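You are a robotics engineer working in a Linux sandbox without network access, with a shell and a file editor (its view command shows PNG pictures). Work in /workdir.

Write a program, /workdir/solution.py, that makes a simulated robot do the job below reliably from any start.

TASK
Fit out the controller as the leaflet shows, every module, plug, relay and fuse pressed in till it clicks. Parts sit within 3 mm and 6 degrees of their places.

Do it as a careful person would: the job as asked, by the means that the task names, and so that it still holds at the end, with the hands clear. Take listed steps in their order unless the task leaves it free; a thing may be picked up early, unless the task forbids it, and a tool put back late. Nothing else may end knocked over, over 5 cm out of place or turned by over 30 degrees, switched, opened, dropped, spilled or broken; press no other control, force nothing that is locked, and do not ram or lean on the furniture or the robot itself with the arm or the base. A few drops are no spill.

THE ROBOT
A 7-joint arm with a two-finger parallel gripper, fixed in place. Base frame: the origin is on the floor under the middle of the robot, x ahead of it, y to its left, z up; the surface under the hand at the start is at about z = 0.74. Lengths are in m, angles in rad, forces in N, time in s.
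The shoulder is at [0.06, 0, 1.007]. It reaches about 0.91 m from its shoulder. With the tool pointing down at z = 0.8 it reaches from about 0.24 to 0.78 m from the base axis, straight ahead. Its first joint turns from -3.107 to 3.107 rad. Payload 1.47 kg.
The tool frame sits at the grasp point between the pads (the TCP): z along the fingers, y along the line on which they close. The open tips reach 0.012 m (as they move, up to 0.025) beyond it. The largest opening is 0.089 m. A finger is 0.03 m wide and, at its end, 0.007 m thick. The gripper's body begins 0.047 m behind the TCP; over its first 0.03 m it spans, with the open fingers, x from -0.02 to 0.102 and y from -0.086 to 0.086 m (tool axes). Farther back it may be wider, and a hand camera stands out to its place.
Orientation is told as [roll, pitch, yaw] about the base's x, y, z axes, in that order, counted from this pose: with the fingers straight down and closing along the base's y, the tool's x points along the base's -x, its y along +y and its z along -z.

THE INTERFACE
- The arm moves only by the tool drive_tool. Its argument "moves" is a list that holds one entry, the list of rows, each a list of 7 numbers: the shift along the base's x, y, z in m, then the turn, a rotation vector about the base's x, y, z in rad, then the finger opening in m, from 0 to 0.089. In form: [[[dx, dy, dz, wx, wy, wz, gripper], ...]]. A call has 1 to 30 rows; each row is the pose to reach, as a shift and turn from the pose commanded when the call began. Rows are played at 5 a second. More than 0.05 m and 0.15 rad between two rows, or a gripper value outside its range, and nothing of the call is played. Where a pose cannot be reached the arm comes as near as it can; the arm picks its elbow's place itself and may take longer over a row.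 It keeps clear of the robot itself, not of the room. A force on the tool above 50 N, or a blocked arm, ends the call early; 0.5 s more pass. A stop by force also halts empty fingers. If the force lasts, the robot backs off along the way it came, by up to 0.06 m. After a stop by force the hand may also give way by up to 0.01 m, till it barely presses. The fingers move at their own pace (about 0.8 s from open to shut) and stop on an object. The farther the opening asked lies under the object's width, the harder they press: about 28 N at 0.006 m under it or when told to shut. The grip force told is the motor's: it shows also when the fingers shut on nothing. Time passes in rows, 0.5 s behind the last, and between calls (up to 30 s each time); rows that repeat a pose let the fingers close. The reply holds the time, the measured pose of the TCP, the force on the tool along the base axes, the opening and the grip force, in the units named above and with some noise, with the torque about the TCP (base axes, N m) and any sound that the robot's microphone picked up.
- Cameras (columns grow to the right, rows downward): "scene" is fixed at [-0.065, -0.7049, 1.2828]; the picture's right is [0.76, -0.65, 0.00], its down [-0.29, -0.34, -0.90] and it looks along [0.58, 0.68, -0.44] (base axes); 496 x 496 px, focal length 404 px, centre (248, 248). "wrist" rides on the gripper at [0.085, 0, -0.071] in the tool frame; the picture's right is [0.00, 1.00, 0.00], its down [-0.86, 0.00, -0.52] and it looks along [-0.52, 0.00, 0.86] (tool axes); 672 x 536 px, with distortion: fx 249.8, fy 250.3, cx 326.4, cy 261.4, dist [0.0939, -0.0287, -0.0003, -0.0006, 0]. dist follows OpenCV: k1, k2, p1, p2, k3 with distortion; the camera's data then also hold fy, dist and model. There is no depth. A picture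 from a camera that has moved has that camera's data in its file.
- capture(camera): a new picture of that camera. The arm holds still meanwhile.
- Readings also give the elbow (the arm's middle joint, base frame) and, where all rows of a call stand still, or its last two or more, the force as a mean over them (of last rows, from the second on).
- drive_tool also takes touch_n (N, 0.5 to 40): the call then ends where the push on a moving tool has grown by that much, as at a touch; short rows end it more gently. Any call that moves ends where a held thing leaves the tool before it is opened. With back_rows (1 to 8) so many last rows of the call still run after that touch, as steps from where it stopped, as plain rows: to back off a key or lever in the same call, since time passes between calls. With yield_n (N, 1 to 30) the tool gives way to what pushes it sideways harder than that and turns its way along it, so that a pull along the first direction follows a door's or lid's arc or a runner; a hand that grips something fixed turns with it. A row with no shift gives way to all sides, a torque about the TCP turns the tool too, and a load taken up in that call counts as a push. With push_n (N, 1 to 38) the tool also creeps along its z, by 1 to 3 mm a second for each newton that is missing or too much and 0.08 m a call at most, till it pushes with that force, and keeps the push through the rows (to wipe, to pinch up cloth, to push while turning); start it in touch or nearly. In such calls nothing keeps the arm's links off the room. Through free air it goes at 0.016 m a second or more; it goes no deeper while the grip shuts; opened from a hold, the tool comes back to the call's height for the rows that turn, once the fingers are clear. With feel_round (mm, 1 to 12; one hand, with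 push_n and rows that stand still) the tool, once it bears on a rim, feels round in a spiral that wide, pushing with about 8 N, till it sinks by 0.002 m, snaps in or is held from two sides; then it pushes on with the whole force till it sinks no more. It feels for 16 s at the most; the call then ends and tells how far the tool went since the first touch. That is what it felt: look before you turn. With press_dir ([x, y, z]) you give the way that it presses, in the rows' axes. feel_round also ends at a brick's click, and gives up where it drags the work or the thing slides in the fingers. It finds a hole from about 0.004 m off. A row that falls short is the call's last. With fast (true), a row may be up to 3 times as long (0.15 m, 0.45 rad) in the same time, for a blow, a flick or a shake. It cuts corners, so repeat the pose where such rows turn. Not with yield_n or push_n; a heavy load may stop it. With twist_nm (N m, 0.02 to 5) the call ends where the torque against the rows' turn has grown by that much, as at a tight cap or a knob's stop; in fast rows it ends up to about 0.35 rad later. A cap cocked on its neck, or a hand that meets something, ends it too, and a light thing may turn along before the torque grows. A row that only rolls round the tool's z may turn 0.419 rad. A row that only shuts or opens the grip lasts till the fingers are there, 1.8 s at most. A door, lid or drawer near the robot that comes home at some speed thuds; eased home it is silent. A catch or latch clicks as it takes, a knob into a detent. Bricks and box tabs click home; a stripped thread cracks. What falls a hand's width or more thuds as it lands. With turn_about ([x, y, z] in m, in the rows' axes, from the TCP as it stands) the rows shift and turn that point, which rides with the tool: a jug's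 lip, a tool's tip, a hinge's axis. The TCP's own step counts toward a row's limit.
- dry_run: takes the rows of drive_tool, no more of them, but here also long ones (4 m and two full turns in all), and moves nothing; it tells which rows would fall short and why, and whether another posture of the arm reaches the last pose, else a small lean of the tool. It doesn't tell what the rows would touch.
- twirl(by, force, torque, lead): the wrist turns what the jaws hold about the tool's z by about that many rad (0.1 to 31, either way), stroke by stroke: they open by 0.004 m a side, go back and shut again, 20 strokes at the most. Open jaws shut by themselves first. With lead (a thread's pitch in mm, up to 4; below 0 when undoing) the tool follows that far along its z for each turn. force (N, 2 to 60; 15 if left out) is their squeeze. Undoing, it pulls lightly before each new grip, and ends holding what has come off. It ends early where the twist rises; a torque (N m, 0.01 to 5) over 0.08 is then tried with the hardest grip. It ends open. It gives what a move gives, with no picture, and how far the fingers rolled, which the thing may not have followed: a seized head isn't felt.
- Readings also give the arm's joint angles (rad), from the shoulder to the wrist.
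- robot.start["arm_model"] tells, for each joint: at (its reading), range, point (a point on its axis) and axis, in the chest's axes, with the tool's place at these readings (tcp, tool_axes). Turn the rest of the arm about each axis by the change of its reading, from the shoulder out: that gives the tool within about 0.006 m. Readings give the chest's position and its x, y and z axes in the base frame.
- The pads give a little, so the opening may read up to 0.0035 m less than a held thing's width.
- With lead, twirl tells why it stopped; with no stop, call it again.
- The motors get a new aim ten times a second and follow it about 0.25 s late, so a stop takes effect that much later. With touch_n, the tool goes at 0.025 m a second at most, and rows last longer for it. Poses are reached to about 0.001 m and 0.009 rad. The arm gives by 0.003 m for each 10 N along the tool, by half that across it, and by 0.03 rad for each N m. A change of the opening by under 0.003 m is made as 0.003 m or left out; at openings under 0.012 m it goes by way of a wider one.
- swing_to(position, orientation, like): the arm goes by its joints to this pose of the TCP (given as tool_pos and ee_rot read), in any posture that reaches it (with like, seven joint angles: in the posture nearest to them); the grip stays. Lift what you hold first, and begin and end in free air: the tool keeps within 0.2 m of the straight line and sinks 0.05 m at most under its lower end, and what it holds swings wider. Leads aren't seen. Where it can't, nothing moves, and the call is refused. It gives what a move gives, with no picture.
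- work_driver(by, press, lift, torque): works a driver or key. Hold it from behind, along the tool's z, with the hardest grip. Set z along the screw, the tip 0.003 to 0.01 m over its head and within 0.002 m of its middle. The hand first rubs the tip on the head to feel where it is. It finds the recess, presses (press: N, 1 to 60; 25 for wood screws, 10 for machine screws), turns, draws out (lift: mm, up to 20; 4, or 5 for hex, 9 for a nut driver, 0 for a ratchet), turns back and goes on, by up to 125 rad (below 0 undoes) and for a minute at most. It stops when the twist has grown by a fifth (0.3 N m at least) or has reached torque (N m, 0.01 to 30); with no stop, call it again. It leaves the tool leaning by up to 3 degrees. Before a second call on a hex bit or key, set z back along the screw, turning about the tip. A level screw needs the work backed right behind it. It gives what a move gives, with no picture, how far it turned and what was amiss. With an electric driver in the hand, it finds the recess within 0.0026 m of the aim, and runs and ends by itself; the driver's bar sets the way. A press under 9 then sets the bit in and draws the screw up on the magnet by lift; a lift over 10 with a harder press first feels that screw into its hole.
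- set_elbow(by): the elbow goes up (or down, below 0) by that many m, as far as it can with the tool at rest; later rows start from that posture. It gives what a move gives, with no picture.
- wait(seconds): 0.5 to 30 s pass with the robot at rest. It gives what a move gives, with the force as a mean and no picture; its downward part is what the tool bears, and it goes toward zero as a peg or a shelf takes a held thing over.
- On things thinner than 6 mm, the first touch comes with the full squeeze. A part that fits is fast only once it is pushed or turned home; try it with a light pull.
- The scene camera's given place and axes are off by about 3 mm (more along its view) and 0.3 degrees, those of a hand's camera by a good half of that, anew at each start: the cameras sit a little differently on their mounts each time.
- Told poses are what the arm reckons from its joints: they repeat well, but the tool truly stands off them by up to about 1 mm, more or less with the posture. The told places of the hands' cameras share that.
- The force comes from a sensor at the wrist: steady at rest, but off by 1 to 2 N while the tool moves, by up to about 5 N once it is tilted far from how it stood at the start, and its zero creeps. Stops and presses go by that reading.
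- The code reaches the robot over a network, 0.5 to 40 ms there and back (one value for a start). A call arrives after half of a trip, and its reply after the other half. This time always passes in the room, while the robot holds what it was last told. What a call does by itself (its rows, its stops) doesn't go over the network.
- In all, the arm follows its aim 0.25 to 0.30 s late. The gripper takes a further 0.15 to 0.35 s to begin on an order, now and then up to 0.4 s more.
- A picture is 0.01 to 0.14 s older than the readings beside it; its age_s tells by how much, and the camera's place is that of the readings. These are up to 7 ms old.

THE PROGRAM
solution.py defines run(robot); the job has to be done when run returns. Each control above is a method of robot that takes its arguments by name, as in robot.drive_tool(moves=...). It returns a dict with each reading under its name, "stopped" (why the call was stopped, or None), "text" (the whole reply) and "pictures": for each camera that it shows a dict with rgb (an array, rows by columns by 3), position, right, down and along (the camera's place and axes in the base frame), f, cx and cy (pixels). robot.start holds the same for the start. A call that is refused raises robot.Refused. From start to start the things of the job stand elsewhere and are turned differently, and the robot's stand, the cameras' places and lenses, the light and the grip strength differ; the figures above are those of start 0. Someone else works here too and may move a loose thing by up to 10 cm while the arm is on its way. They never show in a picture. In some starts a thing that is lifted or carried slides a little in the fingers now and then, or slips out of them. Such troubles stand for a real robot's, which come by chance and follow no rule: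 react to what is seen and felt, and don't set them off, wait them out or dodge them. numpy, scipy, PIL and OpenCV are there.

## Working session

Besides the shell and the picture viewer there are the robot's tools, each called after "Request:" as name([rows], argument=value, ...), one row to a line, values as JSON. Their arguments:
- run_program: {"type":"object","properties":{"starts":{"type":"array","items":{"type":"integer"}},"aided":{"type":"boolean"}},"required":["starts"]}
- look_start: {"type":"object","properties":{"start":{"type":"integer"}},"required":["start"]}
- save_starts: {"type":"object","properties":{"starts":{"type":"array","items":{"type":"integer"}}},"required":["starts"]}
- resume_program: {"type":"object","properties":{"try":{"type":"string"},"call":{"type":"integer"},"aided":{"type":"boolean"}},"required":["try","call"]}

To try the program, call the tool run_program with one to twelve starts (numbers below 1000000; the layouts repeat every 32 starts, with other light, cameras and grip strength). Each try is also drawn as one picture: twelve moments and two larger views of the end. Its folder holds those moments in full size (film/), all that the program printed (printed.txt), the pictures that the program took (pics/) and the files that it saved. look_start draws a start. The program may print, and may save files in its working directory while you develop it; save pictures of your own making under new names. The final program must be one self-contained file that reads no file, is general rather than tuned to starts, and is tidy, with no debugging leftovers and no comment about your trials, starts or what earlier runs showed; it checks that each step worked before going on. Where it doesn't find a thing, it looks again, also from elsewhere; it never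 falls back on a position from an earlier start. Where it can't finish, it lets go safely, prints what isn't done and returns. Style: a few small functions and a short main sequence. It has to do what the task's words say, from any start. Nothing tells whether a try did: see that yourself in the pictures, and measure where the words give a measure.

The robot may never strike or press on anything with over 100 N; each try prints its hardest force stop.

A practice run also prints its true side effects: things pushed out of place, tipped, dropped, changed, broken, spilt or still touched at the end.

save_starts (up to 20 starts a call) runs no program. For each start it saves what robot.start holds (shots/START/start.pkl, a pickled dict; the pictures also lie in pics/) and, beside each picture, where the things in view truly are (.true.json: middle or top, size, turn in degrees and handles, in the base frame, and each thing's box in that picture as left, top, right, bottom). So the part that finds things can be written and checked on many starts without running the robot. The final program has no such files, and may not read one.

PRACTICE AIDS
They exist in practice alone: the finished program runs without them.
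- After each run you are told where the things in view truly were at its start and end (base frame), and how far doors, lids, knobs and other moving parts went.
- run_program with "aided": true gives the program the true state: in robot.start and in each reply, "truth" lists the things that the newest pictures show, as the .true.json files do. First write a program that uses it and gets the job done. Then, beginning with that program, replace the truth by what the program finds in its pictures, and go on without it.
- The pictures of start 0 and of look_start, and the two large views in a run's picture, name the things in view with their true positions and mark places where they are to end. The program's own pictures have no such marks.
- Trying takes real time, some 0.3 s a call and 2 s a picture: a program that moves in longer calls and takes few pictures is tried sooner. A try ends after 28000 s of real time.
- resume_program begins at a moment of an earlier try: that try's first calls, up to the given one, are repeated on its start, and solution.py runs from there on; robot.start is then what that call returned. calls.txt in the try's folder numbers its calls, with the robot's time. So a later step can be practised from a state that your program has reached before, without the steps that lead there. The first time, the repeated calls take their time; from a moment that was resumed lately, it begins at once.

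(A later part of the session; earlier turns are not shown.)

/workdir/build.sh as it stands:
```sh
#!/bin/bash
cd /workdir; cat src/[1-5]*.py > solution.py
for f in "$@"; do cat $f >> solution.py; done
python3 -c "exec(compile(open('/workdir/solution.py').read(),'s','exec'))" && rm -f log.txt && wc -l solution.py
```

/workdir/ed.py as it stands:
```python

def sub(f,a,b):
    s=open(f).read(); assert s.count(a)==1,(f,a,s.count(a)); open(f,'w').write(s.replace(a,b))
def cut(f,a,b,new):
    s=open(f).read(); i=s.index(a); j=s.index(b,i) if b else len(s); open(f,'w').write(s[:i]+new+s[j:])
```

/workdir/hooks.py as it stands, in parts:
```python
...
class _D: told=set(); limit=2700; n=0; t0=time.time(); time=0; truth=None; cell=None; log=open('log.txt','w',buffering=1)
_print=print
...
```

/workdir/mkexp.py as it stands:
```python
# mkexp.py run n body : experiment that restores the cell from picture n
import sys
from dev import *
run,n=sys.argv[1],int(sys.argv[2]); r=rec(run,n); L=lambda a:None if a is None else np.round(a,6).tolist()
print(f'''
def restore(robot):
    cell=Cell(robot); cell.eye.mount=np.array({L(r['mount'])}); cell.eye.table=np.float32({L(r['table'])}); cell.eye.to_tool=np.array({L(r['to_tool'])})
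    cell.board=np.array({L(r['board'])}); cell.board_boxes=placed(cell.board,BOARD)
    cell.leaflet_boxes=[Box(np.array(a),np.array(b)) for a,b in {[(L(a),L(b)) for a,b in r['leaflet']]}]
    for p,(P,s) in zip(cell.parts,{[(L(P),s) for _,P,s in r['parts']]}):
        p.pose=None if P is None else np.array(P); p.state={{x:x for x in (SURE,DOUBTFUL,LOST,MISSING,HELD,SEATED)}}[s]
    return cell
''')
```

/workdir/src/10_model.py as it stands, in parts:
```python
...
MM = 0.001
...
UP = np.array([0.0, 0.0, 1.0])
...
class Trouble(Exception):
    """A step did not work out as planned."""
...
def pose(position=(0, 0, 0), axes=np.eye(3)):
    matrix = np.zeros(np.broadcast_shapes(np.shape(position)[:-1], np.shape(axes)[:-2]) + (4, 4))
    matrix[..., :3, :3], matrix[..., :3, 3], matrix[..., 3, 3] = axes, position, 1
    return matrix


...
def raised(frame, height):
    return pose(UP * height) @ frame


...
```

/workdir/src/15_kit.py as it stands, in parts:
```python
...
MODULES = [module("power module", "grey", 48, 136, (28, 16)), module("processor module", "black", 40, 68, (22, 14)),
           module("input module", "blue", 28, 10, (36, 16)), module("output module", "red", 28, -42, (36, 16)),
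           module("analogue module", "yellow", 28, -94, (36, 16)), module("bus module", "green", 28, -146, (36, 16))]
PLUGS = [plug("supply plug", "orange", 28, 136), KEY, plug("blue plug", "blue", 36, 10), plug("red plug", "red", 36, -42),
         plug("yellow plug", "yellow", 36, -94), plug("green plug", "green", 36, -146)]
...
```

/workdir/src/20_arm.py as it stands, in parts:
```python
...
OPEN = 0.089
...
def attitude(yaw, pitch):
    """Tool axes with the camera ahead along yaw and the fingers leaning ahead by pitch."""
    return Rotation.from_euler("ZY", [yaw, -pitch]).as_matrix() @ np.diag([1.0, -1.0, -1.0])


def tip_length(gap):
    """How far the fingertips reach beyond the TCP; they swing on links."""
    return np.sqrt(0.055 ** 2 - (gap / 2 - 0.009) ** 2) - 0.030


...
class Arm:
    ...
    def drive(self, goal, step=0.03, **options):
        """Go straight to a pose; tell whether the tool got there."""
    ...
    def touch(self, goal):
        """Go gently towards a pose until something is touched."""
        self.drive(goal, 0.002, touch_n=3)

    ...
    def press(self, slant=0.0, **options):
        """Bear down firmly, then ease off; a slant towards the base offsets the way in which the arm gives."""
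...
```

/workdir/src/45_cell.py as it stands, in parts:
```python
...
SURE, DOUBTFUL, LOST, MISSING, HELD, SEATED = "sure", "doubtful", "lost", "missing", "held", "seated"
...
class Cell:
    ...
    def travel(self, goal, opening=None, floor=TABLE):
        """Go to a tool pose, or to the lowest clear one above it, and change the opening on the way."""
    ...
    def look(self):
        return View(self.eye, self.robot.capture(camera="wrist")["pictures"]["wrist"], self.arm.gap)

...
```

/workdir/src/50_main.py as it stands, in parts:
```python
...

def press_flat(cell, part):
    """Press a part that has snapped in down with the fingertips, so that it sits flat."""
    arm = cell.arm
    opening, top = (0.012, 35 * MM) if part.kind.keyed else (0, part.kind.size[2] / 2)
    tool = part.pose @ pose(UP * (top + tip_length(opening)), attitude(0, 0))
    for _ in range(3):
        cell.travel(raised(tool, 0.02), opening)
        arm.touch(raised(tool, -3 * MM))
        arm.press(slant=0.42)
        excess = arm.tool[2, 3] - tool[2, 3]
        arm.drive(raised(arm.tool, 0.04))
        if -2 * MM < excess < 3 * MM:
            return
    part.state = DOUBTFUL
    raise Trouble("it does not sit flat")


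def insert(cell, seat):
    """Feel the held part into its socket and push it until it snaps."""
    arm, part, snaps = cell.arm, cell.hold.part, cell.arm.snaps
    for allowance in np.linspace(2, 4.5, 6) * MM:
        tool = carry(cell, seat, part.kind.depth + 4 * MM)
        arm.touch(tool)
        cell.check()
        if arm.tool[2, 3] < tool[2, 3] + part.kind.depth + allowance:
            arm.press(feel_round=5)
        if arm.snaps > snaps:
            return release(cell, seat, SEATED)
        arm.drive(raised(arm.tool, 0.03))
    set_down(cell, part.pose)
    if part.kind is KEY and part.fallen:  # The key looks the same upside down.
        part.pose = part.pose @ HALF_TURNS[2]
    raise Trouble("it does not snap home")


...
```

Request:
run_program(starts=[75,79,96,97,98,99,100,101,102,103,104,105], aided=true)

```text
start 75: the program ran to its end; ended at 1443 s after 911 calls; force stops 1, the hardest at 50 N; side effects: none; picture: runs/025_start75/film.png
truly, at the start (base frame, m): grey power module middle [0.726, 0.434, 0.771], turned -110.0 degrees; orange supply plug middle [0.603, -0.307, 0.753], turned -71.0 degrees; black processor module middle [0.782, -0.264, 0.771], turned -63.0 degrees; purple memory key middle [0.551, 0.28, 0.753], turned -116.0 degrees; blue input module middle [0.788, 0.306, 0.771], turned -121.0 degrees; blue terminal plug middle [0.606, 0.269, 0.753], turned -93.0 degrees; red output module middle [0.683, -0.45, 0.771], turned -67.0 degrees; red terminal plug middle [0.587, -0.367, 0.753], turned -103.0 degrees; yellow analogue module middle [0.68, -0.343, 0.771], turned -76.0 degrees; yellow terminal plug middle [0.657, -0.229, 0.753], turned -77.0 degrees; green bus module middle [0.669, 0.198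, 0.771], turned -76.0 degrees; green terminal plug middle [0.536, 0.244, 0.753], turned -93.0 degrees; plug-in relay middle [0.624, 0.401, 0.758], turned -117.0 degrees; plug-in relay middle [0.507, -0.231, 0.758], turned -117.0 degrees; plug-in relay middle [0.378, 0.241, 0.758], turned -59.0 degrees; plug-in relay middle [0.423, -0.337, 0.758], turned -76.0 degrees
truly, at the end (base frame, m): grey power module middle [0.646, 0.116, 0.787], turned -90.0 degrees; orange supply plug middle [0.628, 0.116, 0.825], turned -90.0 degrees; black processor module middle [0.646, 0.048, 0.787], turned -90.0 degrees; purple memory key middle [0.628, 0.048, 0.825], turned 90.0 degrees; blue input module middle [0.646, -0.01, 0.787], turned -90.0 degrees; blue terminal plug middle [0.628, -0.01, 0.825], turned -90.0 degrees; red output module middle [0.646, -0.062, 0.787], turned -90.0 degrees; red terminal plug middle [0.628, -0.062, 0.825], turned -90.0 degrees; yellow analogue module middle [0.646, -0.114, 0.787], turned -90.0 degrees; yellow terminal plug middle [0.628, -0.114, 0.825], turned -90.0 degrees; green bus module middle [0.646, -0.166, 0.787], turned -90.0 degrees; green terminal plug middle [0.628, -0.166, 0.825], turned -90.0 degrees; plug-in relay middle [0.539, -0.052, 0.776], turned -89.0 degrees; plug-in relay middle [0.539, 0.04, 0.777], turned -90.0 degrees; plug-in relay middle [0.539, 0.086, 0.776], turned -89.0 degrees; plug-in relay middle [0.539, -0.006, 0.776], turned -89.0 degrees
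memory key: it slipped out of the fingers
memory key: it does not snap home
memory key: it slipped out of the fingers
1 A fuse: it slipped out of the fingers
1 A fuse: it slipped out of the fingers
All parts are fitted.

start 79: the program ran to its end; ended at 989 s after 610 calls; force stops 0; side effects: none; picture: runs/025_start79/film.png
truly, at the start (base frame, m): grey power module middle [0.693, 0.433, 0.771], turned -88.0 degrees; orange supply plug middle [0.698, -0.222, 0.753], turned -82.0 degrees; black processor module middle [0.682, -0.279, 0.771], turned -102.0 degrees; purple memory key middle [0.584, 0.402, 0.753], turned -65.0 degrees; blue input module middle [0.673, 0.349, 0.771], turned -61.0 degrees; blue terminal plug middle [0.572, 0.272, 0.753], turned -58.0 degrees; red output module middle [0.722, -0.435, 0.771], turned -57.0 degrees; red terminal plug middle [0.659, -0.373, 0.753], turned -95.0 degrees; yellow analogue module middle [0.793, -0.267, 0.771], turned -99.0 degrees; yellow terminal plug middle [0.593, -0.311, 0.753], turned -107.0 degrees; green bus module middle [0.654, 0.203, 0.771], turned -90.0 degrees; green terminal plug middle [0.485, 0.245, 0.753], turned -116.0 degrees; plug-in relay middle [0.406, 0.253, 0.758], turned -80.0 degrees; plug-in relay middle [0.514, -0.249, 0.758], turned -78.0 degrees; plug-in relay middle [0.474, 0.327, 0.758], turned -84.0 degrees; plug-in relay middle [0.427, -0.314, 0.758], turned -120.0 degrees
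truly, at the end (base frame, m): grey power module middle [0.646, 0.116, 0.787], turned -90.0 degrees; orange supply plug middle [0.628, 0.116, 0.825], turned -89.0 degrees; black processor module middle [0.645, 0.048, 0.787], turned -90.0 degrees; purple memory key middle [0.628, 0.048, 0.825], turned -90.0 degrees; blue input module middle [0.646, -0.01, 0.787], turned -90.0 degrees; blue terminal plug middle [0.628, -0.01, 0.825], turned -90.0 degrees; red output module middle [0.646, -0.062, 0.788], turned -90.0 degrees; red terminal plug middle [0.628, -0.062, 0.825], turned -90.0 degrees; yellow analogue module middle [0.646, -0.114, 0.787], turned -90.0 degrees; yellow terminal plug middle [0.628, -0.114, 0.825], turned -90.0 degrees; green bus module middle [0.646, -0.166, 0.787], turned -90.0 degrees; green terminal plug middle [0.628, -0.166, 0.825], turned -90.0 degrees; plug-in relay middle [0.539, 0.086, 0.776], turned -90.0 degrees; plug-in relay middle [0.539, 0.04, 0.776], turned -90.0 degrees; plug-in relay middle [0.539, -0.052, 0.776], turned -90.0 degrees; plug-in relay middle [0.539, -0.006, 0.776], turned -90.0 degrees
power module: the fingers did not shut on it squarely
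All parts are fitted.

start 96: the program ran to its end; ended at 867 s after 579 calls; force stops 0; side effects: none; picture: runs/025_start96/film.png
truly, at the start (base frame, m): grey power module middle [0.785, 0.338, 0.771], turned -91.0 degrees; orange supply plug middle [0.478, -0.186, 0.753], turned -91.0 degrees; black processor module middle [0.699, -0.285, 0.771], turned -90.0 degrees; purple memory key middle [0.706, 0.266, 0.753], turned -99.0 degrees; blue input module middle [0.672, 0.306, 0.771], turned -92.0 degrees; blue terminal plug middle [0.696, 0.222, 0.753], turned -125.0 degrees; red output module middle [0.798, -0.362, 0.771], turned -91.0 degrees; red terminal plug middle [0.507, -0.367, 0.753], turned -101.0 degrees; yellow analogue module middle [0.686, -0.377, 0.771], turned -116.0 degrees; yellow terminal plug middle [0.601, -0.318, 0.753], turned -91.0 degrees; green bus module middle [0.794, 0.173, 0.771], turned -78.0 degrees; green terminal plug middle [0.636, 0.207, 0.753], turned -81.0 degrees; plug-in relay middle [0.439, 0.342, 0.758], turned -84.0 degrees; plug-in relay middle [0.382, -0.245, 0.758], turned -47.0 degrees; plug-in relay middle [0.426, 0.237, 0.758], turned -98.0 degrees; plug-in relay middle [0.399, -0.338, 0.758], turned -70.0 degrees
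truly, at the end (base frame, m): grey power module middle [0.646, 0.116, 0.787], turned -90.0 degrees; orange supply plug middle [0.628, 0.116, 0.825], turned -90.0 degrees; black processor module middle [0.646, 0.048, 0.787], turned -90.0 degrees; purple memory key middle [0.628, 0.048, 0.825], turned -90.0 degrees; blue input module middle [0.646, -0.01, 0.787], turned -90.0 degrees; blue terminal plug middle [0.628, -0.01, 0.825], turned -90.0 degrees; red output module middle [0.646, -0.062, 0.787], turned -90.0 degrees; red terminal plug middle [0.628, -0.062, 0.825], turned -90.0 degrees; yellow analogue module middle [0.646, -0.114, 0.787], turned -90.0 degrees; yellow terminal plug middle [0.628, -0.114, 0.825], turned -90.0 degrees; green bus module middle [0.646, -0.166, 0.787], turned -90.0 degrees; green terminal plug middle [0.628, -0.166, 0.825], turned -90.0 degrees; plug-in relay middle [0.539, 0.04, 0.776], turned -90.0 degrees; plug-in relay middle [0.539, -0.006, 0.776], turned -90.0 degrees; plug-in relay middle [0.539, 0.086, 0.776], turned -90.0 degrees; plug-in relay middle [0.539, -0.052, 0.776], turned -89.0 degrees
processor module: things are not where they were
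All parts are fitted.

start 97: the program ran to its end; ended at 1070 s after 660 calls; force stops 0; side effects: none; picture: runs/025_start97/film.png
truly, at the start (base frame, m): grey power module middle [0.786, 0.333, 0.771], turned -66.0 degrees; orange supply plug middle [0.516, -0.227, 0.753], turned -77.0 degrees; black processor module middle [0.727, -0.252, 0.771], turned -115.0 degrees; purple memory key middle [0.473, 0.427, 0.753], turned -109.0 degrees; blue input module middle [0.659, 0.352, 0.771], turned -80.0 degrees; blue terminal plug middle [0.565, 0.309, 0.753], turned -84.0 degrees; red output module middle [0.788, -0.349, 0.771], turned -75.0 degrees; red terminal plug middle [0.463, -0.27, 0.753], turned -102.0 degrees; yellow analogue module middle [0.678, -0.379, 0.771], turned -107.0 degrees; yellow terminal plug middle [0.589, -0.335, 0.753], turned -114.0 degrees; green bus module middle [0.66, 0.215, 0.771], turned -76.0 degrees; green terminal plug middle [0.574, 0.232, 0.753], turned -59.0 degrees; plug-in relay middle [0.413, 0.32, 0.758], turned -84.0 degrees; plug-in relay middle [0.394, -0.168, 0.758], turned -114.0 degrees; plug-in relay middle [0.405, 0.258, 0.758], turned -86.0 degrees; plug-in relay middle [0.366, -0.239, 0.758], turned -54.0 degrees
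truly, at the end (base frame, m): grey power module middle [0.646, 0.116, 0.787], turned -90.0 degrees; orange supply plug middle [0.628, 0.116, 0.825], turned -90.0 degrees; black processor module middle [0.646, 0.048, 0.787], turned -90.0 degrees; purple memory key middle [0.628, 0.048, 0.825], turned -90.0 degrees; blue input module middle [0.646, -0.01, 0.787], turned -90.0 degrees; blue terminal plug middle [0.628, -0.01, 0.825], turned -90.0 degrees; red output module middle [0.646, -0.062, 0.787], turned -90.0 degrees; red terminal plug middle [0.628, -0.062, 0.825], turned -90.0 degrees; yellow analogue module middle [0.646, -0.114, 0.787], turned -90.0 degrees; yellow terminal plug middle [0.628, -0.114, 0.825], turned -90.0 degrees; green bus module middle [0.646, -0.166, 0.787], turned -90.0 degrees; green terminal plug middle [0.628, -0.166, 0.825], turned -90.0 degrees; plug-in relay middle [0.539, -0.052, 0.776], turned -89.0 degrees; plug-in relay middle [0.539, 0.04, 0.776], turned -89.0 degrees; plug-in relay middle [0.539, 0.086, 0.776], turned -89.0 degrees; plug-in relay middle [0.539, -0.006, 0.776], turned -88.0 degrees
output module: it slipped out of the fingers
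All parts are fitted.

start 98: the program ran to its end; ended at 912 s after 575 calls; force stops 0; side effects: none; picture: runs/025_start98/film.png
truly, at the start (base frame, m): grey power module middle [0.688, 0.385, 0.771], turned -113.0 degrees; orange supply plug middle [0.617, -0.238, 0.753], turned -81.0 degrees; black processor module middle [0.772, -0.241, 0.771], turned -69.0 degrees; purple memory key middle [0.471, 0.426, 0.753], turned -77.0 degrees; blue input module middle [0.681, 0.293, 0.771], turned -98.0 degrees; blue terminal plug middle [0.461, 0.186, 0.753], turned -114.0 degrees; red output module middle [0.647, -0.429, 0.771], turned -88.0 degrees; red terminal plug middle [0.441, -0.258, 0.753], turned -89.0 degrees; yellow analogue module middle [0.672, -0.355, 0.771], turned -79.0 degrees; yellow terminal plug middle [0.595, -0.373, 0.753], turned -89.0 degrees; green bus module middle [0.656, 0.229, 0.771], turned -107.0 degrees; green terminal plug middle [0.546, 0.209, 0.753], turned -104.0 degrees; plug-in relay middle [0.425, 0.392, 0.758], turned -105.0 degrees; plug-in relay middle [0.417, -0.203, 0.758], turned -57.0 degrees; plug-in relay middle [0.369, 0.174, 0.758], turned -71.0 degrees; plug-in relay middle [0.399, -0.329, 0.758], turned -70.0 degrees
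truly, at the end (base frame, m): grey power module middle [0.646, 0.116, 0.787], turned -90.0 degrees; orange supply plug middle [0.628, 0.116, 0.825], turned -90.0 degrees; black processor module middle [0.646, 0.048, 0.787], turned -90.0 degrees; purple memory key middle [0.628, 0.048, 0.825], turned -90.0 degrees; blue input module middle [0.646, -0.01, 0.787], turned -90.0 degrees; blue terminal plug middle [0.628, -0.01, 0.825], turned -90.0 degrees; red output module middle [0.646, -0.062, 0.787], turned -90.0 degrees; red terminal plug middle [0.628, -0.062, 0.825], turned -90.0 degrees; yellow analogue module middle [0.646, -0.114, 0.787], turned -90.0 degrees; yellow terminal plug middle [0.628, -0.114, 0.825], turned -90.0 degrees; green bus module middle [0.645, -0.166, 0.788], turned -90.0 degrees; green terminal plug middle [0.628, -0.166, 0.825], turned -90.0 degrees; plug-in relay middle [0.539, -0.052, 0.776], turned -90.0 degrees; plug-in relay middle [0.539, 0.04, 0.776], turned -90.0 degrees; plug-in relay middle [0.539, 0.086, 0.776], turned -89.0 degrees; plug-in relay middle [0.539, -0.006, 0.776], turned -89.0 degrees
All parts are fitted.

start 99: the program ran to its end; ended at 967 s after 586 calls; force stops 0; side effects: none; picture: runs/025_start99/film.png
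truly, at the start (base frame, m): grey power module middle [0.793, 0.364, 0.771], turned -70.0 degrees; orange supply plug middle [0.474, -0.224, 0.753], turned -87.0 degrees; black processor module middle [0.679, -0.231, 0.771], turned -90.0 degrees; purple memory key middle [0.524, 0.431, 0.753], turned -99.0 degrees; blue input module middle [0.671, 0.362, 0.771], turned -61.0 degrees; blue terminal plug middle [0.458, 0.287, 0.753], turned -96.0 degrees; red output module middle [0.789, -0.426, 0.771], turned -126.0 degrees; red terminal plug middle [0.669, -0.329, 0.753], turned -89.0 degrees; yellow analogue module middle [0.751, -0.336, 0.771], turned -55.0 degrees; yellow terminal plug middle [0.492, -0.272, 0.753], turned -91.0 degrees; green bus module middle [0.695, 0.229, 0.771], turned -112.0 degrees; green terminal plug middle [0.591, 0.22, 0.753], turned -112.0 degrees; plug-in relay middle [0.412, 0.339, 0.758], turned -123.0 degrees; plug-in relay middle [0.465, -0.179, 0.758], turned -58.0 degrees; plug-in relay middle [0.418, 0.239, 0.758], turned -114.0 degrees; plug-in relay middle [0.475, -0.33, 0.758], turned -112.0 degrees
truly, at the end (base frame, m): grey power module middle [0.646, 0.116, 0.787], turned -90.0 degrees; orange supply plug middle [0.628, 0.116, 0.825], turned -90.0 degrees; black processor module middle [0.646, 0.048, 0.787], turned -90.0 degrees; purple memory key middle [0.628, 0.048, 0.825], turned -90.0 degrees; blue input module middle [0.646, -0.01, 0.787], turned -90.0 degrees; blue terminal plug middle [0.628, -0.01, 0.825], turned -90.0 degrees; red output module middle [0.646, -0.062, 0.787], turned -90.0 degrees; red terminal plug middle [0.628, -0.062, 0.825], turned -90.0 degrees; yellow analogue module middle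 [0.646, -0.114, 0.787], turned -90.0 degrees; yellow terminal plug middle [0.628, -0.114, 0.825], turned -90.0 degrees; green bus module middle [0.646, -0.166, 0.787], turned -90.0 degrees; green terminal plug middle [0.628, -0.166, 0.825], turned -90.0 degrees; plug-in relay middle [0.539, -0.052, 0.776], turned -90.0 degrees; plug-in relay middle [0.539, 0.04, 0.776], turned -90.0 degrees; plug-in relay middle [0.539, 0.132, 0.776], turned -89.0 degrees; plug-in relay middle [0.539, -0.006, 0.776], turned -90.0 degrees
relay: the fingers did not shut on it squarely
All parts are fitted.

start 100: the program ran to its end; ended at 951 s after 608 calls; force stops 1, the hardest at 50 N; side effects: none; picture: runs/025_start100/film.png
truly, at the start (base frame, m): grey power module middle [0.793, 0.293, 0.771], turned -68.0 degrees; orange supply plug middle [0.552, -0.305, 0.753], turned -112.0 degrees; black processor module middle [0.744, -0.268, 0.771], turned -93.0 degrees; purple memory key middle [0.516, 0.345, 0.753], turned -117.0 degrees; blue input module middle [0.68, 0.3, 0.771], turned -113.0 degrees; blue terminal plug middle [0.512, 0.292, 0.753], turned -66.0 degrees; red output module middle [0.71, -0.469, 0.771], turned -63.0 degrees; red terminal plug middle [0.465, -0.314, 0.753], turned -59.0 degrees; yellow analogue module middle [0.764, -0.37, 0.771], turned -56.0 degrees; yellow terminal plug middle [0.616, -0.324, 0.753], turned -65.0 degrees; green bus module middle [0.676, 0.213, 0.771], turned -78.0 degrees; green terminal plug middle [0.506, 0.201, 0.753], turned -64.0 degrees; plug-in relay middle [0.404, 0.392, 0.758], turned -77.0 degrees; plug-in relay middle [0.446, -0.163, 0.758], turned -79.0 degrees; plug-in relay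 middle [0.409, 0.321, 0.758], turned -45.0 degrees; plug-in relay middle [0.599, -0.231, 0.758], turned -112.0 degrees
truly, at the end (base frame, m): grey power module middle [0.646, 0.116, 0.787], turned -90.0 degrees; orange supply plug middle [0.628, 0.116, 0.825], turned -90.0 degrees; black processor module middle [0.646, 0.048, 0.787], turned -90.0 degrees; purple memory key middle [0.628, 0.048, 0.825], turned -90.0 degrees; blue input module middle [0.646, -0.01, 0.787], turned -90.0 degrees; blue terminal plug middle [0.628, -0.01, 0.825], turned -90.0 degrees; red output module middle [0.646, -0.062, 0.787], turned -90.0 degrees; red terminal plug middle [0.628, -0.062, 0.825], turned -91.0 degrees; yellow analogue module middle [0.646, -0.114, 0.787], turned -90.0 degrees; yellow terminal plug middle [0.628, -0.114, 0.825], turned -90.0 degrees; green bus module middle [0.645, -0.166, 0.789], turned -90.0 degrees; green terminal plug middle [0.626, -0.166, 0.826], turned -89.0 degrees; plug-in relay middle [0.539, -0.052, 0.776], turned -90.0 degrees; plug-in relay middle [0.539, 0.086, 0.776], turned -90.0 degrees; plug-in relay middle [0.539, -0.006, 0.776], turned -90.0 degrees; plug-in relay middle [0.539, 0.04, 0.776], turned -91.0 degrees
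All parts are fitted.

start 101: the program ran to its end; ended at 979 s after 569 calls; force stops 0; side effects: none; picture: runs/025_start101/film.png
truly, at the start (base frame, m): grey power module middle [0.735, 0.401, 0.771], turned -96.0 degrees; orange supply plug middle [0.48, -0.157, 0.753], turned -58.0 degrees; black processor module middle [0.677, -0.246, 0.771], turned -87.0 degrees; purple memory key middle [0.525, 0.434, 0.753], turned -120.0 degrees; blue input module middle [0.78, 0.235, 0.771], turned -86.0 degrees; blue terminal plug middle [0.513, 0.248, 0.753], turned -124.0 degrees; red output module middle [0.777, -0.44, 0.771], turned -49.0 degrees; red terminal plug middle [0.587, -0.399, 0.753], turned -101.0 degrees; yellow analogue module middle [0.674, -0.307, 0.771], turned -100.0 degrees; yellow terminal plug middle [0.446, -0.326, 0.753], turned -117.0 degrees; green bus module middle [0.674, 0.219, 0.771], turned -90.0 degrees; green terminal plug middle [0.595, 0.255, 0.753], turned -127.0 degrees; plug-in relay middle [0.398, 0.355, 0.758], turned -91.0 degrees; plug-in relay middle [0.444, -0.206, 0.758], turned -89.0 degrees; plug-in relay middle [0.458, 0.329, 0.758], turned -107.0 degrees; plug-in relay middle [0.639, -0.4, 0.758], turned -119.0 degrees
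truly, at the end (base frame, m): grey power module middle [0.645, 0.116, 0.787], turned -90.0 degrees; orange supply plug middle [0.628, 0.116, 0.825], turned -90.0 degrees; black processor module middle [0.646, 0.048, 0.787], turned -90.0 degrees; purple memory key middle [0.628, 0.048, 0.825], turned -90.0 degrees; blue input module middle [0.646, -0.01, 0.787], turned -90.0 degrees; blue terminal plug middle [0.628, -0.01, 0.825], turned -90.0 degrees; red output module middle [0.646, -0.062, 0.787], turned -90.0 degrees; red terminal plug middle [0.628, -0.062, 0.825], turned -90.0 degrees; yellow analogue module middle [0.646, -0.114, 0.787], turned -90.0 degrees; yellow terminal plug middle [0.628, -0.114, 0.825], turned -90.0 degrees; green bus module middle [0.646, -0.166, 0.787], turned -90.0 degrees; green terminal plug middle [0.628, -0.166, 0.825], turned -90.0 degrees; plug-in relay middle [0.539, -0.006, 0.776], turned -89.0 degrees; plug-in relay middle [0.539, 0.04, 0.776], turned -90.0 degrees; plug-in relay middle [0.539, 0.086, 0.776], turned -89.0 degrees; plug-in relay middle [0.539, -0.052, 0.776], turned -89.0 degrees
All parts are fitted.

start 102: the program ran to its end; ended at 1321 s after 777 calls; force stops 0; side effects: none; picture: runs/025_start102/film.png
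truly, at the start (base frame, m): grey power module middle [0.812, 0.338, 0.771], turned -46.0 degrees; orange supply plug middle [0.463, -0.27, 0.753], turned -84.0 degrees; black processor module middle [0.675, -0.254, 0.771], turned -121.0 degrees; purple memory key middle [0.544, 0.452, 0.753], turned -116.0 degrees; blue input module middle [0.678, 0.319, 0.771], turned -102.0 degrees; blue terminal plug middle [0.505, 0.303, 0.753], turned -113.0 degrees; red output module middle [0.663, -0.48, 0.771], turned -92.0 degrees; red terminal plug middle [0.448, -0.341, 0.753], turned -125.0 degrees; yellow analogue module middle [0.711, -0.386, 0.771], turned -102.0 degrees; yellow terminal plug middle [0.653, -0.324, 0.753], turned -113.0 degrees; green bus module middle [0.67, 0.208, 0.771], turned -66.0 degrees; green terminal plug middle [0.526, 0.213, 0.753], turned -72.0 degrees; plug-in relay middle [0.408, 0.381, 0.758], turned -69.0 degrees; plug-in relay middle [0.465, -0.157, 0.758], turned -106.0 degrees; plug-in relay middle [0.4, 0.191, 0.758], turned -91.0 degrees; plug-in relay middle [0.626, -0.374, 0.758], turned -90.0 degrees
truly, at the end (base frame, m): grey power module middle [0.645, 0.116, 0.787], turned -90.0 degrees; orange supply plug middle [0.628, 0.116, 0.825], turned -90.0 degrees; black processor module middle [0.646, 0.048, 0.787], turned -90.0 degrees; purple memory key middle [0.628, 0.048, 0.825], turned -90.0 degrees; blue input module middle [0.646, -0.01, 0.787], turned -90.0 degrees; blue terminal plug middle [0.628, -0.01, 0.825], turned -90.0 degrees; red output module middle [0.646, -0.062, 0.787], turned -90.0 degrees; red terminal plug middle [0.628, -0.062, 0.825], turned -90.0 degrees; yellow analogue module middle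 [0.646, -0.114, 0.787], turned -90.0 degrees; yellow terminal plug middle [0.628, -0.114, 0.825], turned -90.0 degrees; green bus module middle [0.645, -0.166, 0.788], turned -90.0 degrees; green terminal plug middle [0.627, -0.166, 0.825], turned -90.0 degrees; plug-in relay middle [0.539, -0.006, 0.776], turned -90.0 degrees; plug-in relay middle [0.539, 0.04, 0.776], turned -89.0 degrees; plug-in relay middle [0.539, 0.086, 0.776], turned -89.0 degrees; plug-in relay middle [0.539, -0.052, 0.776], turned 91.0 degrees
supply plug: it slipped out of the fingers
relay: it slipped out of the fingers
4 A fuse: it slipped out of the fingers
All parts are fitted.

start 103: the program ran to its end; ended at 848 s after 561 calls; force stops 0; side effects: none; picture: runs/025_start103/film.png
truly, at the start (base frame, m): grey power module middle [0.767, 0.406, 0.771], turned -73.0 degrees; orange supply plug middle [0.617, -0.255, 0.753], turned -91.0 degrees; black processor module middle [0.695, -0.27, 0.771], turned -84.0 degrees; purple memory key middle [0.512, 0.408, 0.753], turned -90.0 degrees; blue input module middle [0.669, 0.306, 0.771], turned -117.0 degrees; blue terminal plug middle [0.546, 0.306, 0.753], turned -89.0 degrees; red output module middle [0.753, -0.425, 0.771], turned -73.0 degrees; red terminal plug middle [0.522, -0.26, 0.753], turned -109.0 degrees; yellow analogue module middle [0.717, -0.341, 0.771], turned -104.0 degrees; yellow terminal plug middle [0.462, -0.319, 0.753], turned -106.0 degrees; green bus module middle [0.694, 0.217, 0.771], turned -61.0 degrees; green terminal plug middle [0.527, 0.201, 0.753], turned -70.0 degrees; plug-in relay middle [0.459, 0.394, 0.758], turned -101.0 degrees; plug-in relay middle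 [0.467, -0.145, 0.758], turned -63.0 degrees; plug-in relay middle [0.451, 0.176, 0.758], turned -122.0 degrees; plug-in relay middle [0.468, -0.251, 0.758], turned -119.0 degrees
truly, at the end (base frame, m): grey power module middle [0.646, 0.116, 0.787], turned -90.0 degrees; orange supply plug middle [0.628, 0.116, 0.825], turned -90.0 degrees; black processor module middle [0.646, 0.048, 0.787], turned -90.0 degrees; purple memory key middle [0.628, 0.048, 0.825], turned -90.0 degrees; blue input module middle [0.646, -0.01, 0.788], turned -90.0 degrees; blue terminal plug middle [0.628, -0.01, 0.825], turned -90.0 degrees; red output module middle [0.646, -0.062, 0.787], turned -90.0 degrees; red terminal plug middle [0.628, -0.062, 0.825], turned -90.0 degrees; yellow analogue module middle [0.646, -0.114, 0.787], turned -90.0 degrees; yellow terminal plug middle [0.628, -0.114, 0.825], turned -90.0 degrees; green bus module middle [0.646, -0.166, 0.787], turned -90.0 degrees; green terminal plug middle [0.628, -0.166, 0.825], turned -90.0 degrees; plug-in relay middle [0.539, -0.052, 0.776], turned -90.0 degrees; plug-in relay middle [0.539, 0.04, 0.776], turned -90.0 degrees; plug-in relay middle [0.539, 0.132, 0.776], turned -90.0 degrees; plug-in relay middle [0.539, -0.006, 0.776], turned -90.0 degrees
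All parts are fitted.

start 104: the program ran to its end; ended at 1167 s after 696 calls; force stops 0; side effects: none; picture: runs/025_start104/film.png
truly, at the start (base frame, m): grey power module middle [0.702, 0.369, 0.771], turned -88.0 degrees; orange supply plug middle [0.555, -0.245, 0.753], turned -93.0 degrees; black processor module middle [0.758, -0.266, 0.771], turned -56.0 degrees; purple memory key middle [0.497, 0.421, 0.753], turned -116.0 degrees; blue input module middle [0.674, 0.294, 0.771], turned -102.0 degrees; blue terminal plug middle [0.464, 0.248, 0.753], turned -67.0 degrees; red output module middle [0.781, -0.428, 0.771], turned -49.0 degrees; red terminal plug middle [0.637, -0.418, 0.753], turned -84.0 degrees; yellow analogue module middle [0.675, -0.356, 0.771], turned -71.0 degrees; yellow terminal plug middle [0.46, -0.2, 0.753], turned -119.0 degrees; green bus module middle [0.653, 0.194, 0.771], turned -79.0 degrees; green terminal plug middle [0.574, 0.261, 0.753], turned -52.0 degrees; plug-in relay middle [0.45, 0.341, 0.758], turned -57.0 degrees; plug-in relay middle [0.466, -0.271, 0.758], turned -116.0 degrees; plug-in relay middle [0.471, 0.18, 0.758], turned -48.0 degrees; plug-in relay middle [0.395, -0.236, 0.758], turned -76.0 degrees
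truly, at the end (base frame, m): grey power module middle [0.646, 0.116, 0.787], turned -90.0 degrees; orange supply plug middle [0.628, 0.116, 0.825], turned -90.0 degrees; black processor module middle [0.646, 0.048, 0.787], turned -90.0 degrees; purple memory key middle [0.628, 0.048, 0.825], turned -90.0 degrees; blue input module middle [0.646, -0.01, 0.787], turned -90.0 degrees; blue terminal plug middle [0.628, -0.01, 0.825], turned 90.0 degrees; red output module middle [0.646, -0.062, 0.787], turned -90.0 degrees; red terminal plug middle [0.628, -0.062, 0.825], turned -90.0 degrees; yellow analogue module middle [0.646, -0.114, 0.787], turned -90.0 degrees; yellow terminal plug middle [0.628, -0.114, 0.825], turned -90.0 degrees; green bus module middle [0.646, -0.166, 0.787], turned -90.0 degrees; green terminal plug middle [0.628, -0.166, 0.825], turned -90.0 degrees; plug-in relay middle [0.539, -0.052, 0.776], turned -90.0 degrees; plug-in relay middle [0.539, -0.006, 0.776], turned -89.0 degrees; plug-in relay middle [0.539, 0.132, 0.776], turned -90.0 degrees; plug-in relay middle [0.539, 0.04, 0.776], turned -90.0 degrees
blue plug: it slipped out of the fingers
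blue plug: it slipped out of the fingers
All parts are fitted.

start 105: the program ran to its end; ended at 979 s after 601 calls; force stops 0; side effects: none; picture: runs/025_start105/film.png
truly, at the start (base frame, m): grey power module middle [0.705, 0.402, 0.771], turned -114.0 degrees; orange supply plug middle [0.466, -0.188, 0.753], turned -112.0 degrees; black processor module middle [0.715, -0.254, 0.771], turned -84.0 degrees; purple memory key middle [0.486, 0.414, 0.753], turned -100.0 degrees; blue input module middle [0.711, 0.292, 0.771], turned -85.0 degrees; blue terminal plug middle [0.533, 0.292, 0.753], turned -74.0 degrees; red output module middle [0.782, -0.409, 0.771], turned -92.0 degrees; red terminal plug middle [0.452, -0.391, 0.753], turned -127.0 degrees; yellow analogue module middle [0.747, -0.336, 0.771], turned -88.0 degrees; yellow terminal plug middle [0.653, -0.306, 0.753], turned -86.0 degrees; green bus module middle [0.722, 0.194, 0.771], turned -77.0 degrees; green terminal plug middle [0.492, 0.218, 0.753], turned -121.0 degrees; plug-in relay middle [0.393, 0.264, 0.758], turned -105.0 degrees; plug-in relay middle [0.478, -0.282, 0.758], turned -77.0 degrees; plug-in relay middle [0.639, 0.235, 0.758], turned -111.0 degrees; plug-in relay middle [0.374, -0.314, 0.758], turned -58.0 degrees
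truly, at the end (base frame, m): grey power module middle [0.646, 0.116, 0.787], turned -90.0 degrees; orange supply plug middle [0.628, 0.116, 0.825], turned -90.0 degrees; black processor module middle [0.646, 0.048, 0.787], turned -90.0 degrees; purple memory key middle [0.628, 0.048, 0.825], turned -90.0 degrees; blue input module middle [0.645, -0.01, 0.788], turned -90.0 degrees; blue terminal plug middle [0.628, -0.01, 0.825], turned -90.0 degrees; red output module middle [0.646, -0.062, 0.788], turned -90.0 degrees; red terminal plug middle [0.628, -0.062, 0.825], turned -90.0 degrees; yellow analogue module middle [0.645, -0.114, 0.788], turned -90.0 degrees; yellow terminal plug middle [0.627, -0.114, 0.825], turned -90.0 degrees; green bus module middle [0.646, -0.166, 0.787], turned -90.0 degrees; green terminal plug middle [0.628, -0.166, 0.825], turned -90.0 degrees; plug-in relay middle [0.539, 0.04, 0.776], turned -90.0 degrees; plug-in relay middle [0.539, -0.006, 0.776], turned -90.0 degrees; plug-in relay middle [0.539, 0.086, 0.776], turned -90.0 degrees; plug-in relay middle [0.539, -0.052, 0.776], turned -90.0 degrees
relay: the fingers did not shut on it squarely
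All parts are fitted.
```

```bash
cd /workdir && export OMP_NUM_THREADS=1 OPENBLAS_NUM_THREADS=1 && python3 - <<'E'
from ed import *
cut('src/50_main.py','def press_flat','def insert','''def press_on(cell, spot, opening):
    """Press down with the fingertips until the surface under them is as low as a spot; tell whether it is."""
    arm, tool = cell.arm, spot @ pose(UP * tip_length(opening), attitude(0, 0))
    for _ in range(3):
        cell.travel(raised(tool, 0.02), opening)
        arm.touch(raised(tool, -3 * MM))
        arm.press(slant=0.42)
        excess = arm.tool[2, 3] - tool[2, 3]
        arm.drive(raised(arm.tool, 0.04))
        if -2 * MM < excess < 3 * MM:
            return True
    return False


def press_flat(cell, part):
    """Press a part that has snapped in flat; after a plug also the rear of the module that it may have tilted."""
    opening, top = (0.012, 0.035) if part.kind in MODULES else (0, part.kind.size[2] / 2)
    spots = [(0, 0, top), (0.041, 0, -top)] if part.kind in PLUGS else [(0, 0, top)]
    if not all(press_on(cell, part.pose @ pose(spot), opening) for spot in spots):
        part.state = DOUBTFUL
        raise Trouble("it does not sit flat")


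''')
E
grep -n capture runs/025_start100/calls.txt | sed -n '65p'; python3 mkexp.py 025_start100 65 > exp11.py; cat >> exp11.py <<'E'
def run(robot):
    cell=restore(robot)
    def show():
        cell.travel(pose((0.56,-0.05,1.0),attitude(0,0.2)),OPEN); cell.look()
        _print([(t['name'][:9],t['centre'],t['tilt']) for t in _D.truth if 'bus' in t['name'] or 'green' in t['name']])
    show()
    for p in cell.parts[11:5:-1]:
        _print(p.kind.name,press_on(cell,p.pose@pose((0.041,0,-0.013)),0))
        if p is cell.parts[11]: show()
    show()
E
./build.sh hooks.py exp11.py
```

```text
409:409 646.9 s capture
1476 solution.py
```

```bash
cd /workdir && ls && wc -l src/*.py && cat build.sh && cat exp11.py | head -60
```

```text
__pycache__
ba.py
build.sh
cam4.npy
col.py
col2.py
crop.py
dev.py
dims.py
dims2.py
dims3.py
dims4.py
ed.py
exp1.py
exp10.py
exp11.py
exp2.py
exp3.py
exp4.py
exp5.py
exp6.py
exp7.py
exp8.py
exp9.py
hooks.py
lg.sh
lib0.py
lib1.py
mem.log
mkexp.py
old
pics
runs
shots
solution.py
src
start0
t1.py
t2.py
tcal.py
tdrop.py
teval.py
tfalse.py
tfind.py
tflip.py
tgrip.py
thue.py
tins.py
tlay.py
tlay2.py
tleaf.py
tmem.py
tpf.py
tplan.py
trel.py
trel2.py
tsim.py
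tsim2.py
tsim3.py
tsl.py
tslide.py
tslide2.py
tslide3.py
tsurv.py
ttr.py
ttrack.py
v
viz.py
zoom.py
zoom2.py
  153 src/10_model.py
   79 src/15_kit.py
  156 src/20_arm.py
  161 src/30_vision.py
  327 src/35_fit.py
  171 src/40_plan.py
  177 src/45_cell.py
  161 src/50_main.py
 1385 total
#!/bin/bash
cd /workdir; cat src/[1-5]*.py > solution.py
for f in "$@"; do cat $f >> solution.py; done
python3 -c "exec(compile(open('/workdir/solution.py').read(),'s','exec'))" && rm -f log.txt && wc -l solution.py

def restore(robot):
    cell=Cell(robot); cell.eye.mount=np.array([[0.999981, -0.005488, -0.00283, 0.002621], [0.00549, 0.999985, 0.000546, -0.001392], [0.002827, -0.000562, 0.999996, 0.001949], [0.0, 0.0, 0.0, 1.0]]); cell.eye.table=np.float32([132.0, 128.0, 114.0]); cell.eye.to_tool=np.array([[-0.000996, 0.999999, -0.000821, 0.000261], [-0.855758, -0.001277, -0.517374, 0.036093], [-0.517375, 0.000187, 0.855759, 0.104251], [0.0, 0.0, 0.0, 1.0]])
    cell.board=np.array([[0.999992, -0.003947, 0.0, 0.644358], [0.003947, 0.999992, 0.0, -0.017933], [0.0, 0.0, 1.0, 0.74011], [0.0, 0.0, 0.0, 1.0]]); cell.board_boxes=placed(cell.board,BOARD)
    cell.leaflet_boxes=[Box(np.array(a),np.array(b)) for a,b in [([[0.865011, -0.048378, 0.499415, 0.82266], [0.041897, 0.998829, 0.024189, 0.025816], [-0.5, 0.0, 0.866025, 0.868764], [0.0, 0.0, 0.0, 1.0]], [0.0055, 0.2125, 0.15]), ([[0.998829, -0.048378, 0.0, 0.855457], [0.048378, 0.998829, 0.0, 0.027405], [0.0, 0.0, 1.0, 0.74311], [0.0, 0.0, 0.0, 1.0]], [0.11, 0.2125, 0.003]), ([[0.998829, -0.048378, 0.0, 0.880427], [0.048378, 0.998829, 0.0, 0.028614], [0.0, 0.0, 1.0, 0.83011], [0.0, 0.0, 0.0, 1.0]], [0.035, 0.15, 0.09])]]
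    for p,(P,s) in zip(cell.parts,[([[0.999992, -0.003947, 0.0, 0.643821], [0.003947, 0.999992, 0.0, 0.118066], [0.0, 0.0, 1.0, 0.78411], [0.0, 0.0, 0.0, 1.0]], 'seated'), ([[0.999992, -0.003947, 0.0, 0.64409], [0.003947, 0.999992, 0.0, 0.050066], [0.0, 0.0, 1.0, 0.78411], [0.0, 0.0, 0.0, 1.0]], 'seated'), ([[0.999992, -0.003947, 0.0, 0.644318], [0.003947, 0.999992, 0.0, -0.007933], [0.0, 0.0, 1.0, 0.78411], [0.0, 0.0, 0.0, 1.0]], 'seated'), ([[0.999992, -0.003947, 0.0, 0.644524], [0.003947, 0.999992, 0.0, -0.059933], [0.0, 0.0, 1.0, 0.78411], [0.0, 0.0, 0.0, 1.0]], 'seated'), ([[0.999992, -0.003947, 0.0, 0.644729], [0.003947, 0.999992, 0.0, -0.111932], [0.0, 0.0, 1.0, 0.78411], [0.0, 0.0, 0.0, 1.0]], 'seated'), ([[0.999992, -0.003947, 0.0, 0.644934], [0.003947, 0.999992, 0.0, -0.163932], [0.0, 0.0, 1.0, 0.78411], [0.0, 0.0, 0.0, 1.0]], 'seated'), ([[0.999992, -0.003947, 0.0, 0.627821], [0.003947, 0.999992, 0.0, 0.118003], [0.0, 0.0, 1.0, 0.82511], [0.0, 0.0, 0.0, 1.0]], 'seated'), ([[0.999992, -0.003947, 0.0, 0.62809], [0.003947, 0.999992, 0.0, 0.050003], [0.0, 0.0, 1.0, 0.82511], [0.0, 0.0, 0.0, 1.0]], 'seated'), ([[0.999992, -0.003947, 0.0, 0.628319], [0.003947, 0.999992, 0.0, -0.007996], [0.0, 0.0, 1.0, 0.82511], [0.0, 0.0, 0.0, 1.0]], 'seated'), ([[0.999992, -0.003947, 0.0, 0.628524], [0.003947, 0.999992, 0.0, -0.059996], [0.0, 0.0, 1.0, 0.82511], [0.0, 0.0, 0.0, 1.0]], 'seated'), ([[0.999992, -0.003947, 0.0, 0.628729], [0.003947, 0.999992, 0.0, -0.111996], [0.0, 0.0, 1.0, 0.82511], [0.0, 0.0, 0.0, 1.0]], 'seated'), ([[0.999992, -0.003947, 0.0, 0.628934], [0.003947, 0.999992, 0.0, -0.163995], [0.0, 0.0, 1.0, 0.82511], [0.0, 0.0, 0.0, 1.0]], 'seated'), ([[0.935426, 0.353522, 0.0, 0.59986], [-0.353522, 0.935426, 0.0, -0.230344], [0.0, 0.0, 1.0, 0.758239], [0.0, 0.0, 0.0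, 1.0]], 'sure'), ([[0.740251, -0.672331, 0.0, 0.407989], [0.672331, 0.740251, 0.0, 0.321042], [0.0, 0.0, 1.0, 0.757576], [0.0, 0.0, 0.0, 1.0]], 'sure'), ([[0.991641, 0.12903, 0.0, 0.424105], [-0.12903, 0.991641, 0.0, 0.153705], [0.0, 0.0, 1.0, 0.758331], [0.0, 0.0, 0.0, 1.0]], 'sure'), ([[0.988103, -0.153793, 0.0, 0.446863], [0.153793, 0.988103, 0.0, -0.162437], [0.0, 0.0, 1.0, 0.758], [0.0, 0.0, 0.0, 1.0]], 'sure'), ([[0.97514, -0.221588, 0.0, 0.402899], [0.221588, 0.97514, 0.0, 0.392514], [0.0, 0.0, 1.0, 0.758397], [0.0, 0.0, 0.0, 1.0]], 'sure'), ([[0.872728, 0.488206, 0.0, 0.610414], [-0.488206, 0.872728, 0.0, -0.427134], [0.0, 0.0, 1.0, 0.754239], [0.0, 0.0, 0.0, 1.0]], 'sure'), ([[0.94459, -0.328254, 0.0, 0.677019], [0.328254, 0.94459, 0.0, 0.373416], [0.0, 0.0, 1.0, 0.753819], [0.0, 0.0, 0.0, 1.0]], 'sure'), ([[0.936373, -0.351008, 0.0, 0.548753], [0.351008, 0.936373, 0.0, -0.430375], [0.0, 0.0, 1.0, 0.7536], [0.0, 0.0, 0.0, 1.0]], 'sure')]):
        p.pose=None if P is None else np.array(P); p.state={x:x for x in (SURE,DOUBTFUL,LOST,MISSING,HELD,SEATED)}[s]
    return cell

def run(robot):
    cell=restore(robot)
    def show():
        cell.travel(pose((0.56,-0.05,1.0),attitude(0,0.2)),OPEN); cell.look()
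        _print([(t['name'][:9],t['centre'],t['tilt']) for t in _D.truth if 'bus' in t['name'] or 'green' in t['name']])
    show()
    for p in cell.parts[11:5:-1]:
        _print(p.kind.name,press_on(cell,p.pose@pose((0.041,0,-0.013)),0))
        if p is cell.parts[11]: show()
    show()
```

Request:
resume_program(try="025_start100", call=409, aided=true)

```text
start 100: the program ran to its end; ended at 751 s after 54 calls; force stops 1, the hardest at 50 N; side effects: none; picture: runs/026_start100/film.png
truly, at the start (base frame, m): grey power module middle [0.793, 0.293, 0.771], turned -68.0 degrees; orange supply plug middle [0.552, -0.305, 0.753], turned -112.0 degrees; black processor module middle [0.744, -0.268, 0.771], turned -93.0 degrees; purple memory key middle [0.516, 0.345, 0.753], turned -117.0 degrees; blue input module middle [0.68, 0.3, 0.771], turned -113.0 degrees; blue terminal plug middle [0.512, 0.292, 0.753], turned -66.0 degrees; red output module middle [0.71, -0.469, 0.771], turned -63.0 degrees; red terminal plug middle [0.465, -0.314, 0.753], turned -59.0 degrees; yellow analogue module middle [0.764, -0.37, 0.771], turned -56.0 degrees; yellow terminal plug middle [0.616, -0.324, 0.753], turned -65.0 degrees; green bus module middle [0.676, 0.213, 0.771], turned -78.0 degrees; green terminal plug middle [0.506, 0.201, 0.753], turned -64.0 degrees; plug-in relay middle [0.404, 0.392, 0.758], turned -77.0 degrees; plug-in relay middle [0.446, -0.163, 0.758], turned -79.0 degrees; plug-in relay middle [0.409, 0.321, 0.758], turned -45.0 degrees; plug-in relay middle [0.599, -0.231, 0.758], turned -112.0 degrees
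truly, at the end (base frame, m): grey power module middle [0.646, 0.116, 0.787], turned -90.0 degrees; orange supply plug middle [0.628, 0.116, 0.825], turned -90.0 degrees; black processor module middle [0.646, 0.048, 0.787], turned -90.0 degrees; purple memory key middle [0.628, 0.048, 0.825], turned -90.0 degrees; blue input module middle [0.646, -0.01, 0.787], turned -90.0 degrees; blue terminal plug middle [0.628, -0.01, 0.825], turned -90.0 degrees; red output module middle [0.646, -0.062, 0.787], turned -90.0 degrees; red terminal plug middle [0.628, -0.062, 0.825], turned -91.0 degrees; yellow analogue module middle [0.646, -0.114, 0.787], turned -90.0 degrees; yellow terminal plug middle [0.628, -0.114, 0.825], turned -90.0 degrees; green bus module middle [0.645, -0.166, 0.787], turned -90.0 degrees; green terminal plug middle [0.628, -0.166, 0.825], turned -89.0 degrees; plug-in relay middle [0.404, 0.392, 0.758], turned -77.0 degrees; plug-in relay middle [0.446, -0.163, 0.758], turned -79.0 degrees; plug-in relay middle [0.409, 0.321, 0.758], turned -45.0 degrees; plug-in relay middle [0.599, -0.231, 0.758], turned -112.0 degrees
[('green bus', [0.645, -0.166, 0.789], 2), ('green ter', [0.626, -0.166, 0.826], 2)]
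green plug True
[('green bus', [0.645, -0.166, 0.787], 0), ('green ter', [0.628, -0.166, 0.825], 0)]
yellow plug True
red plug True
blue plug True
memory key True
supply plug True
[('green bus', [0.645, -0.166, 0.787], 0), ('green ter', [0.628, -0.166, 0.825], 0)]
```

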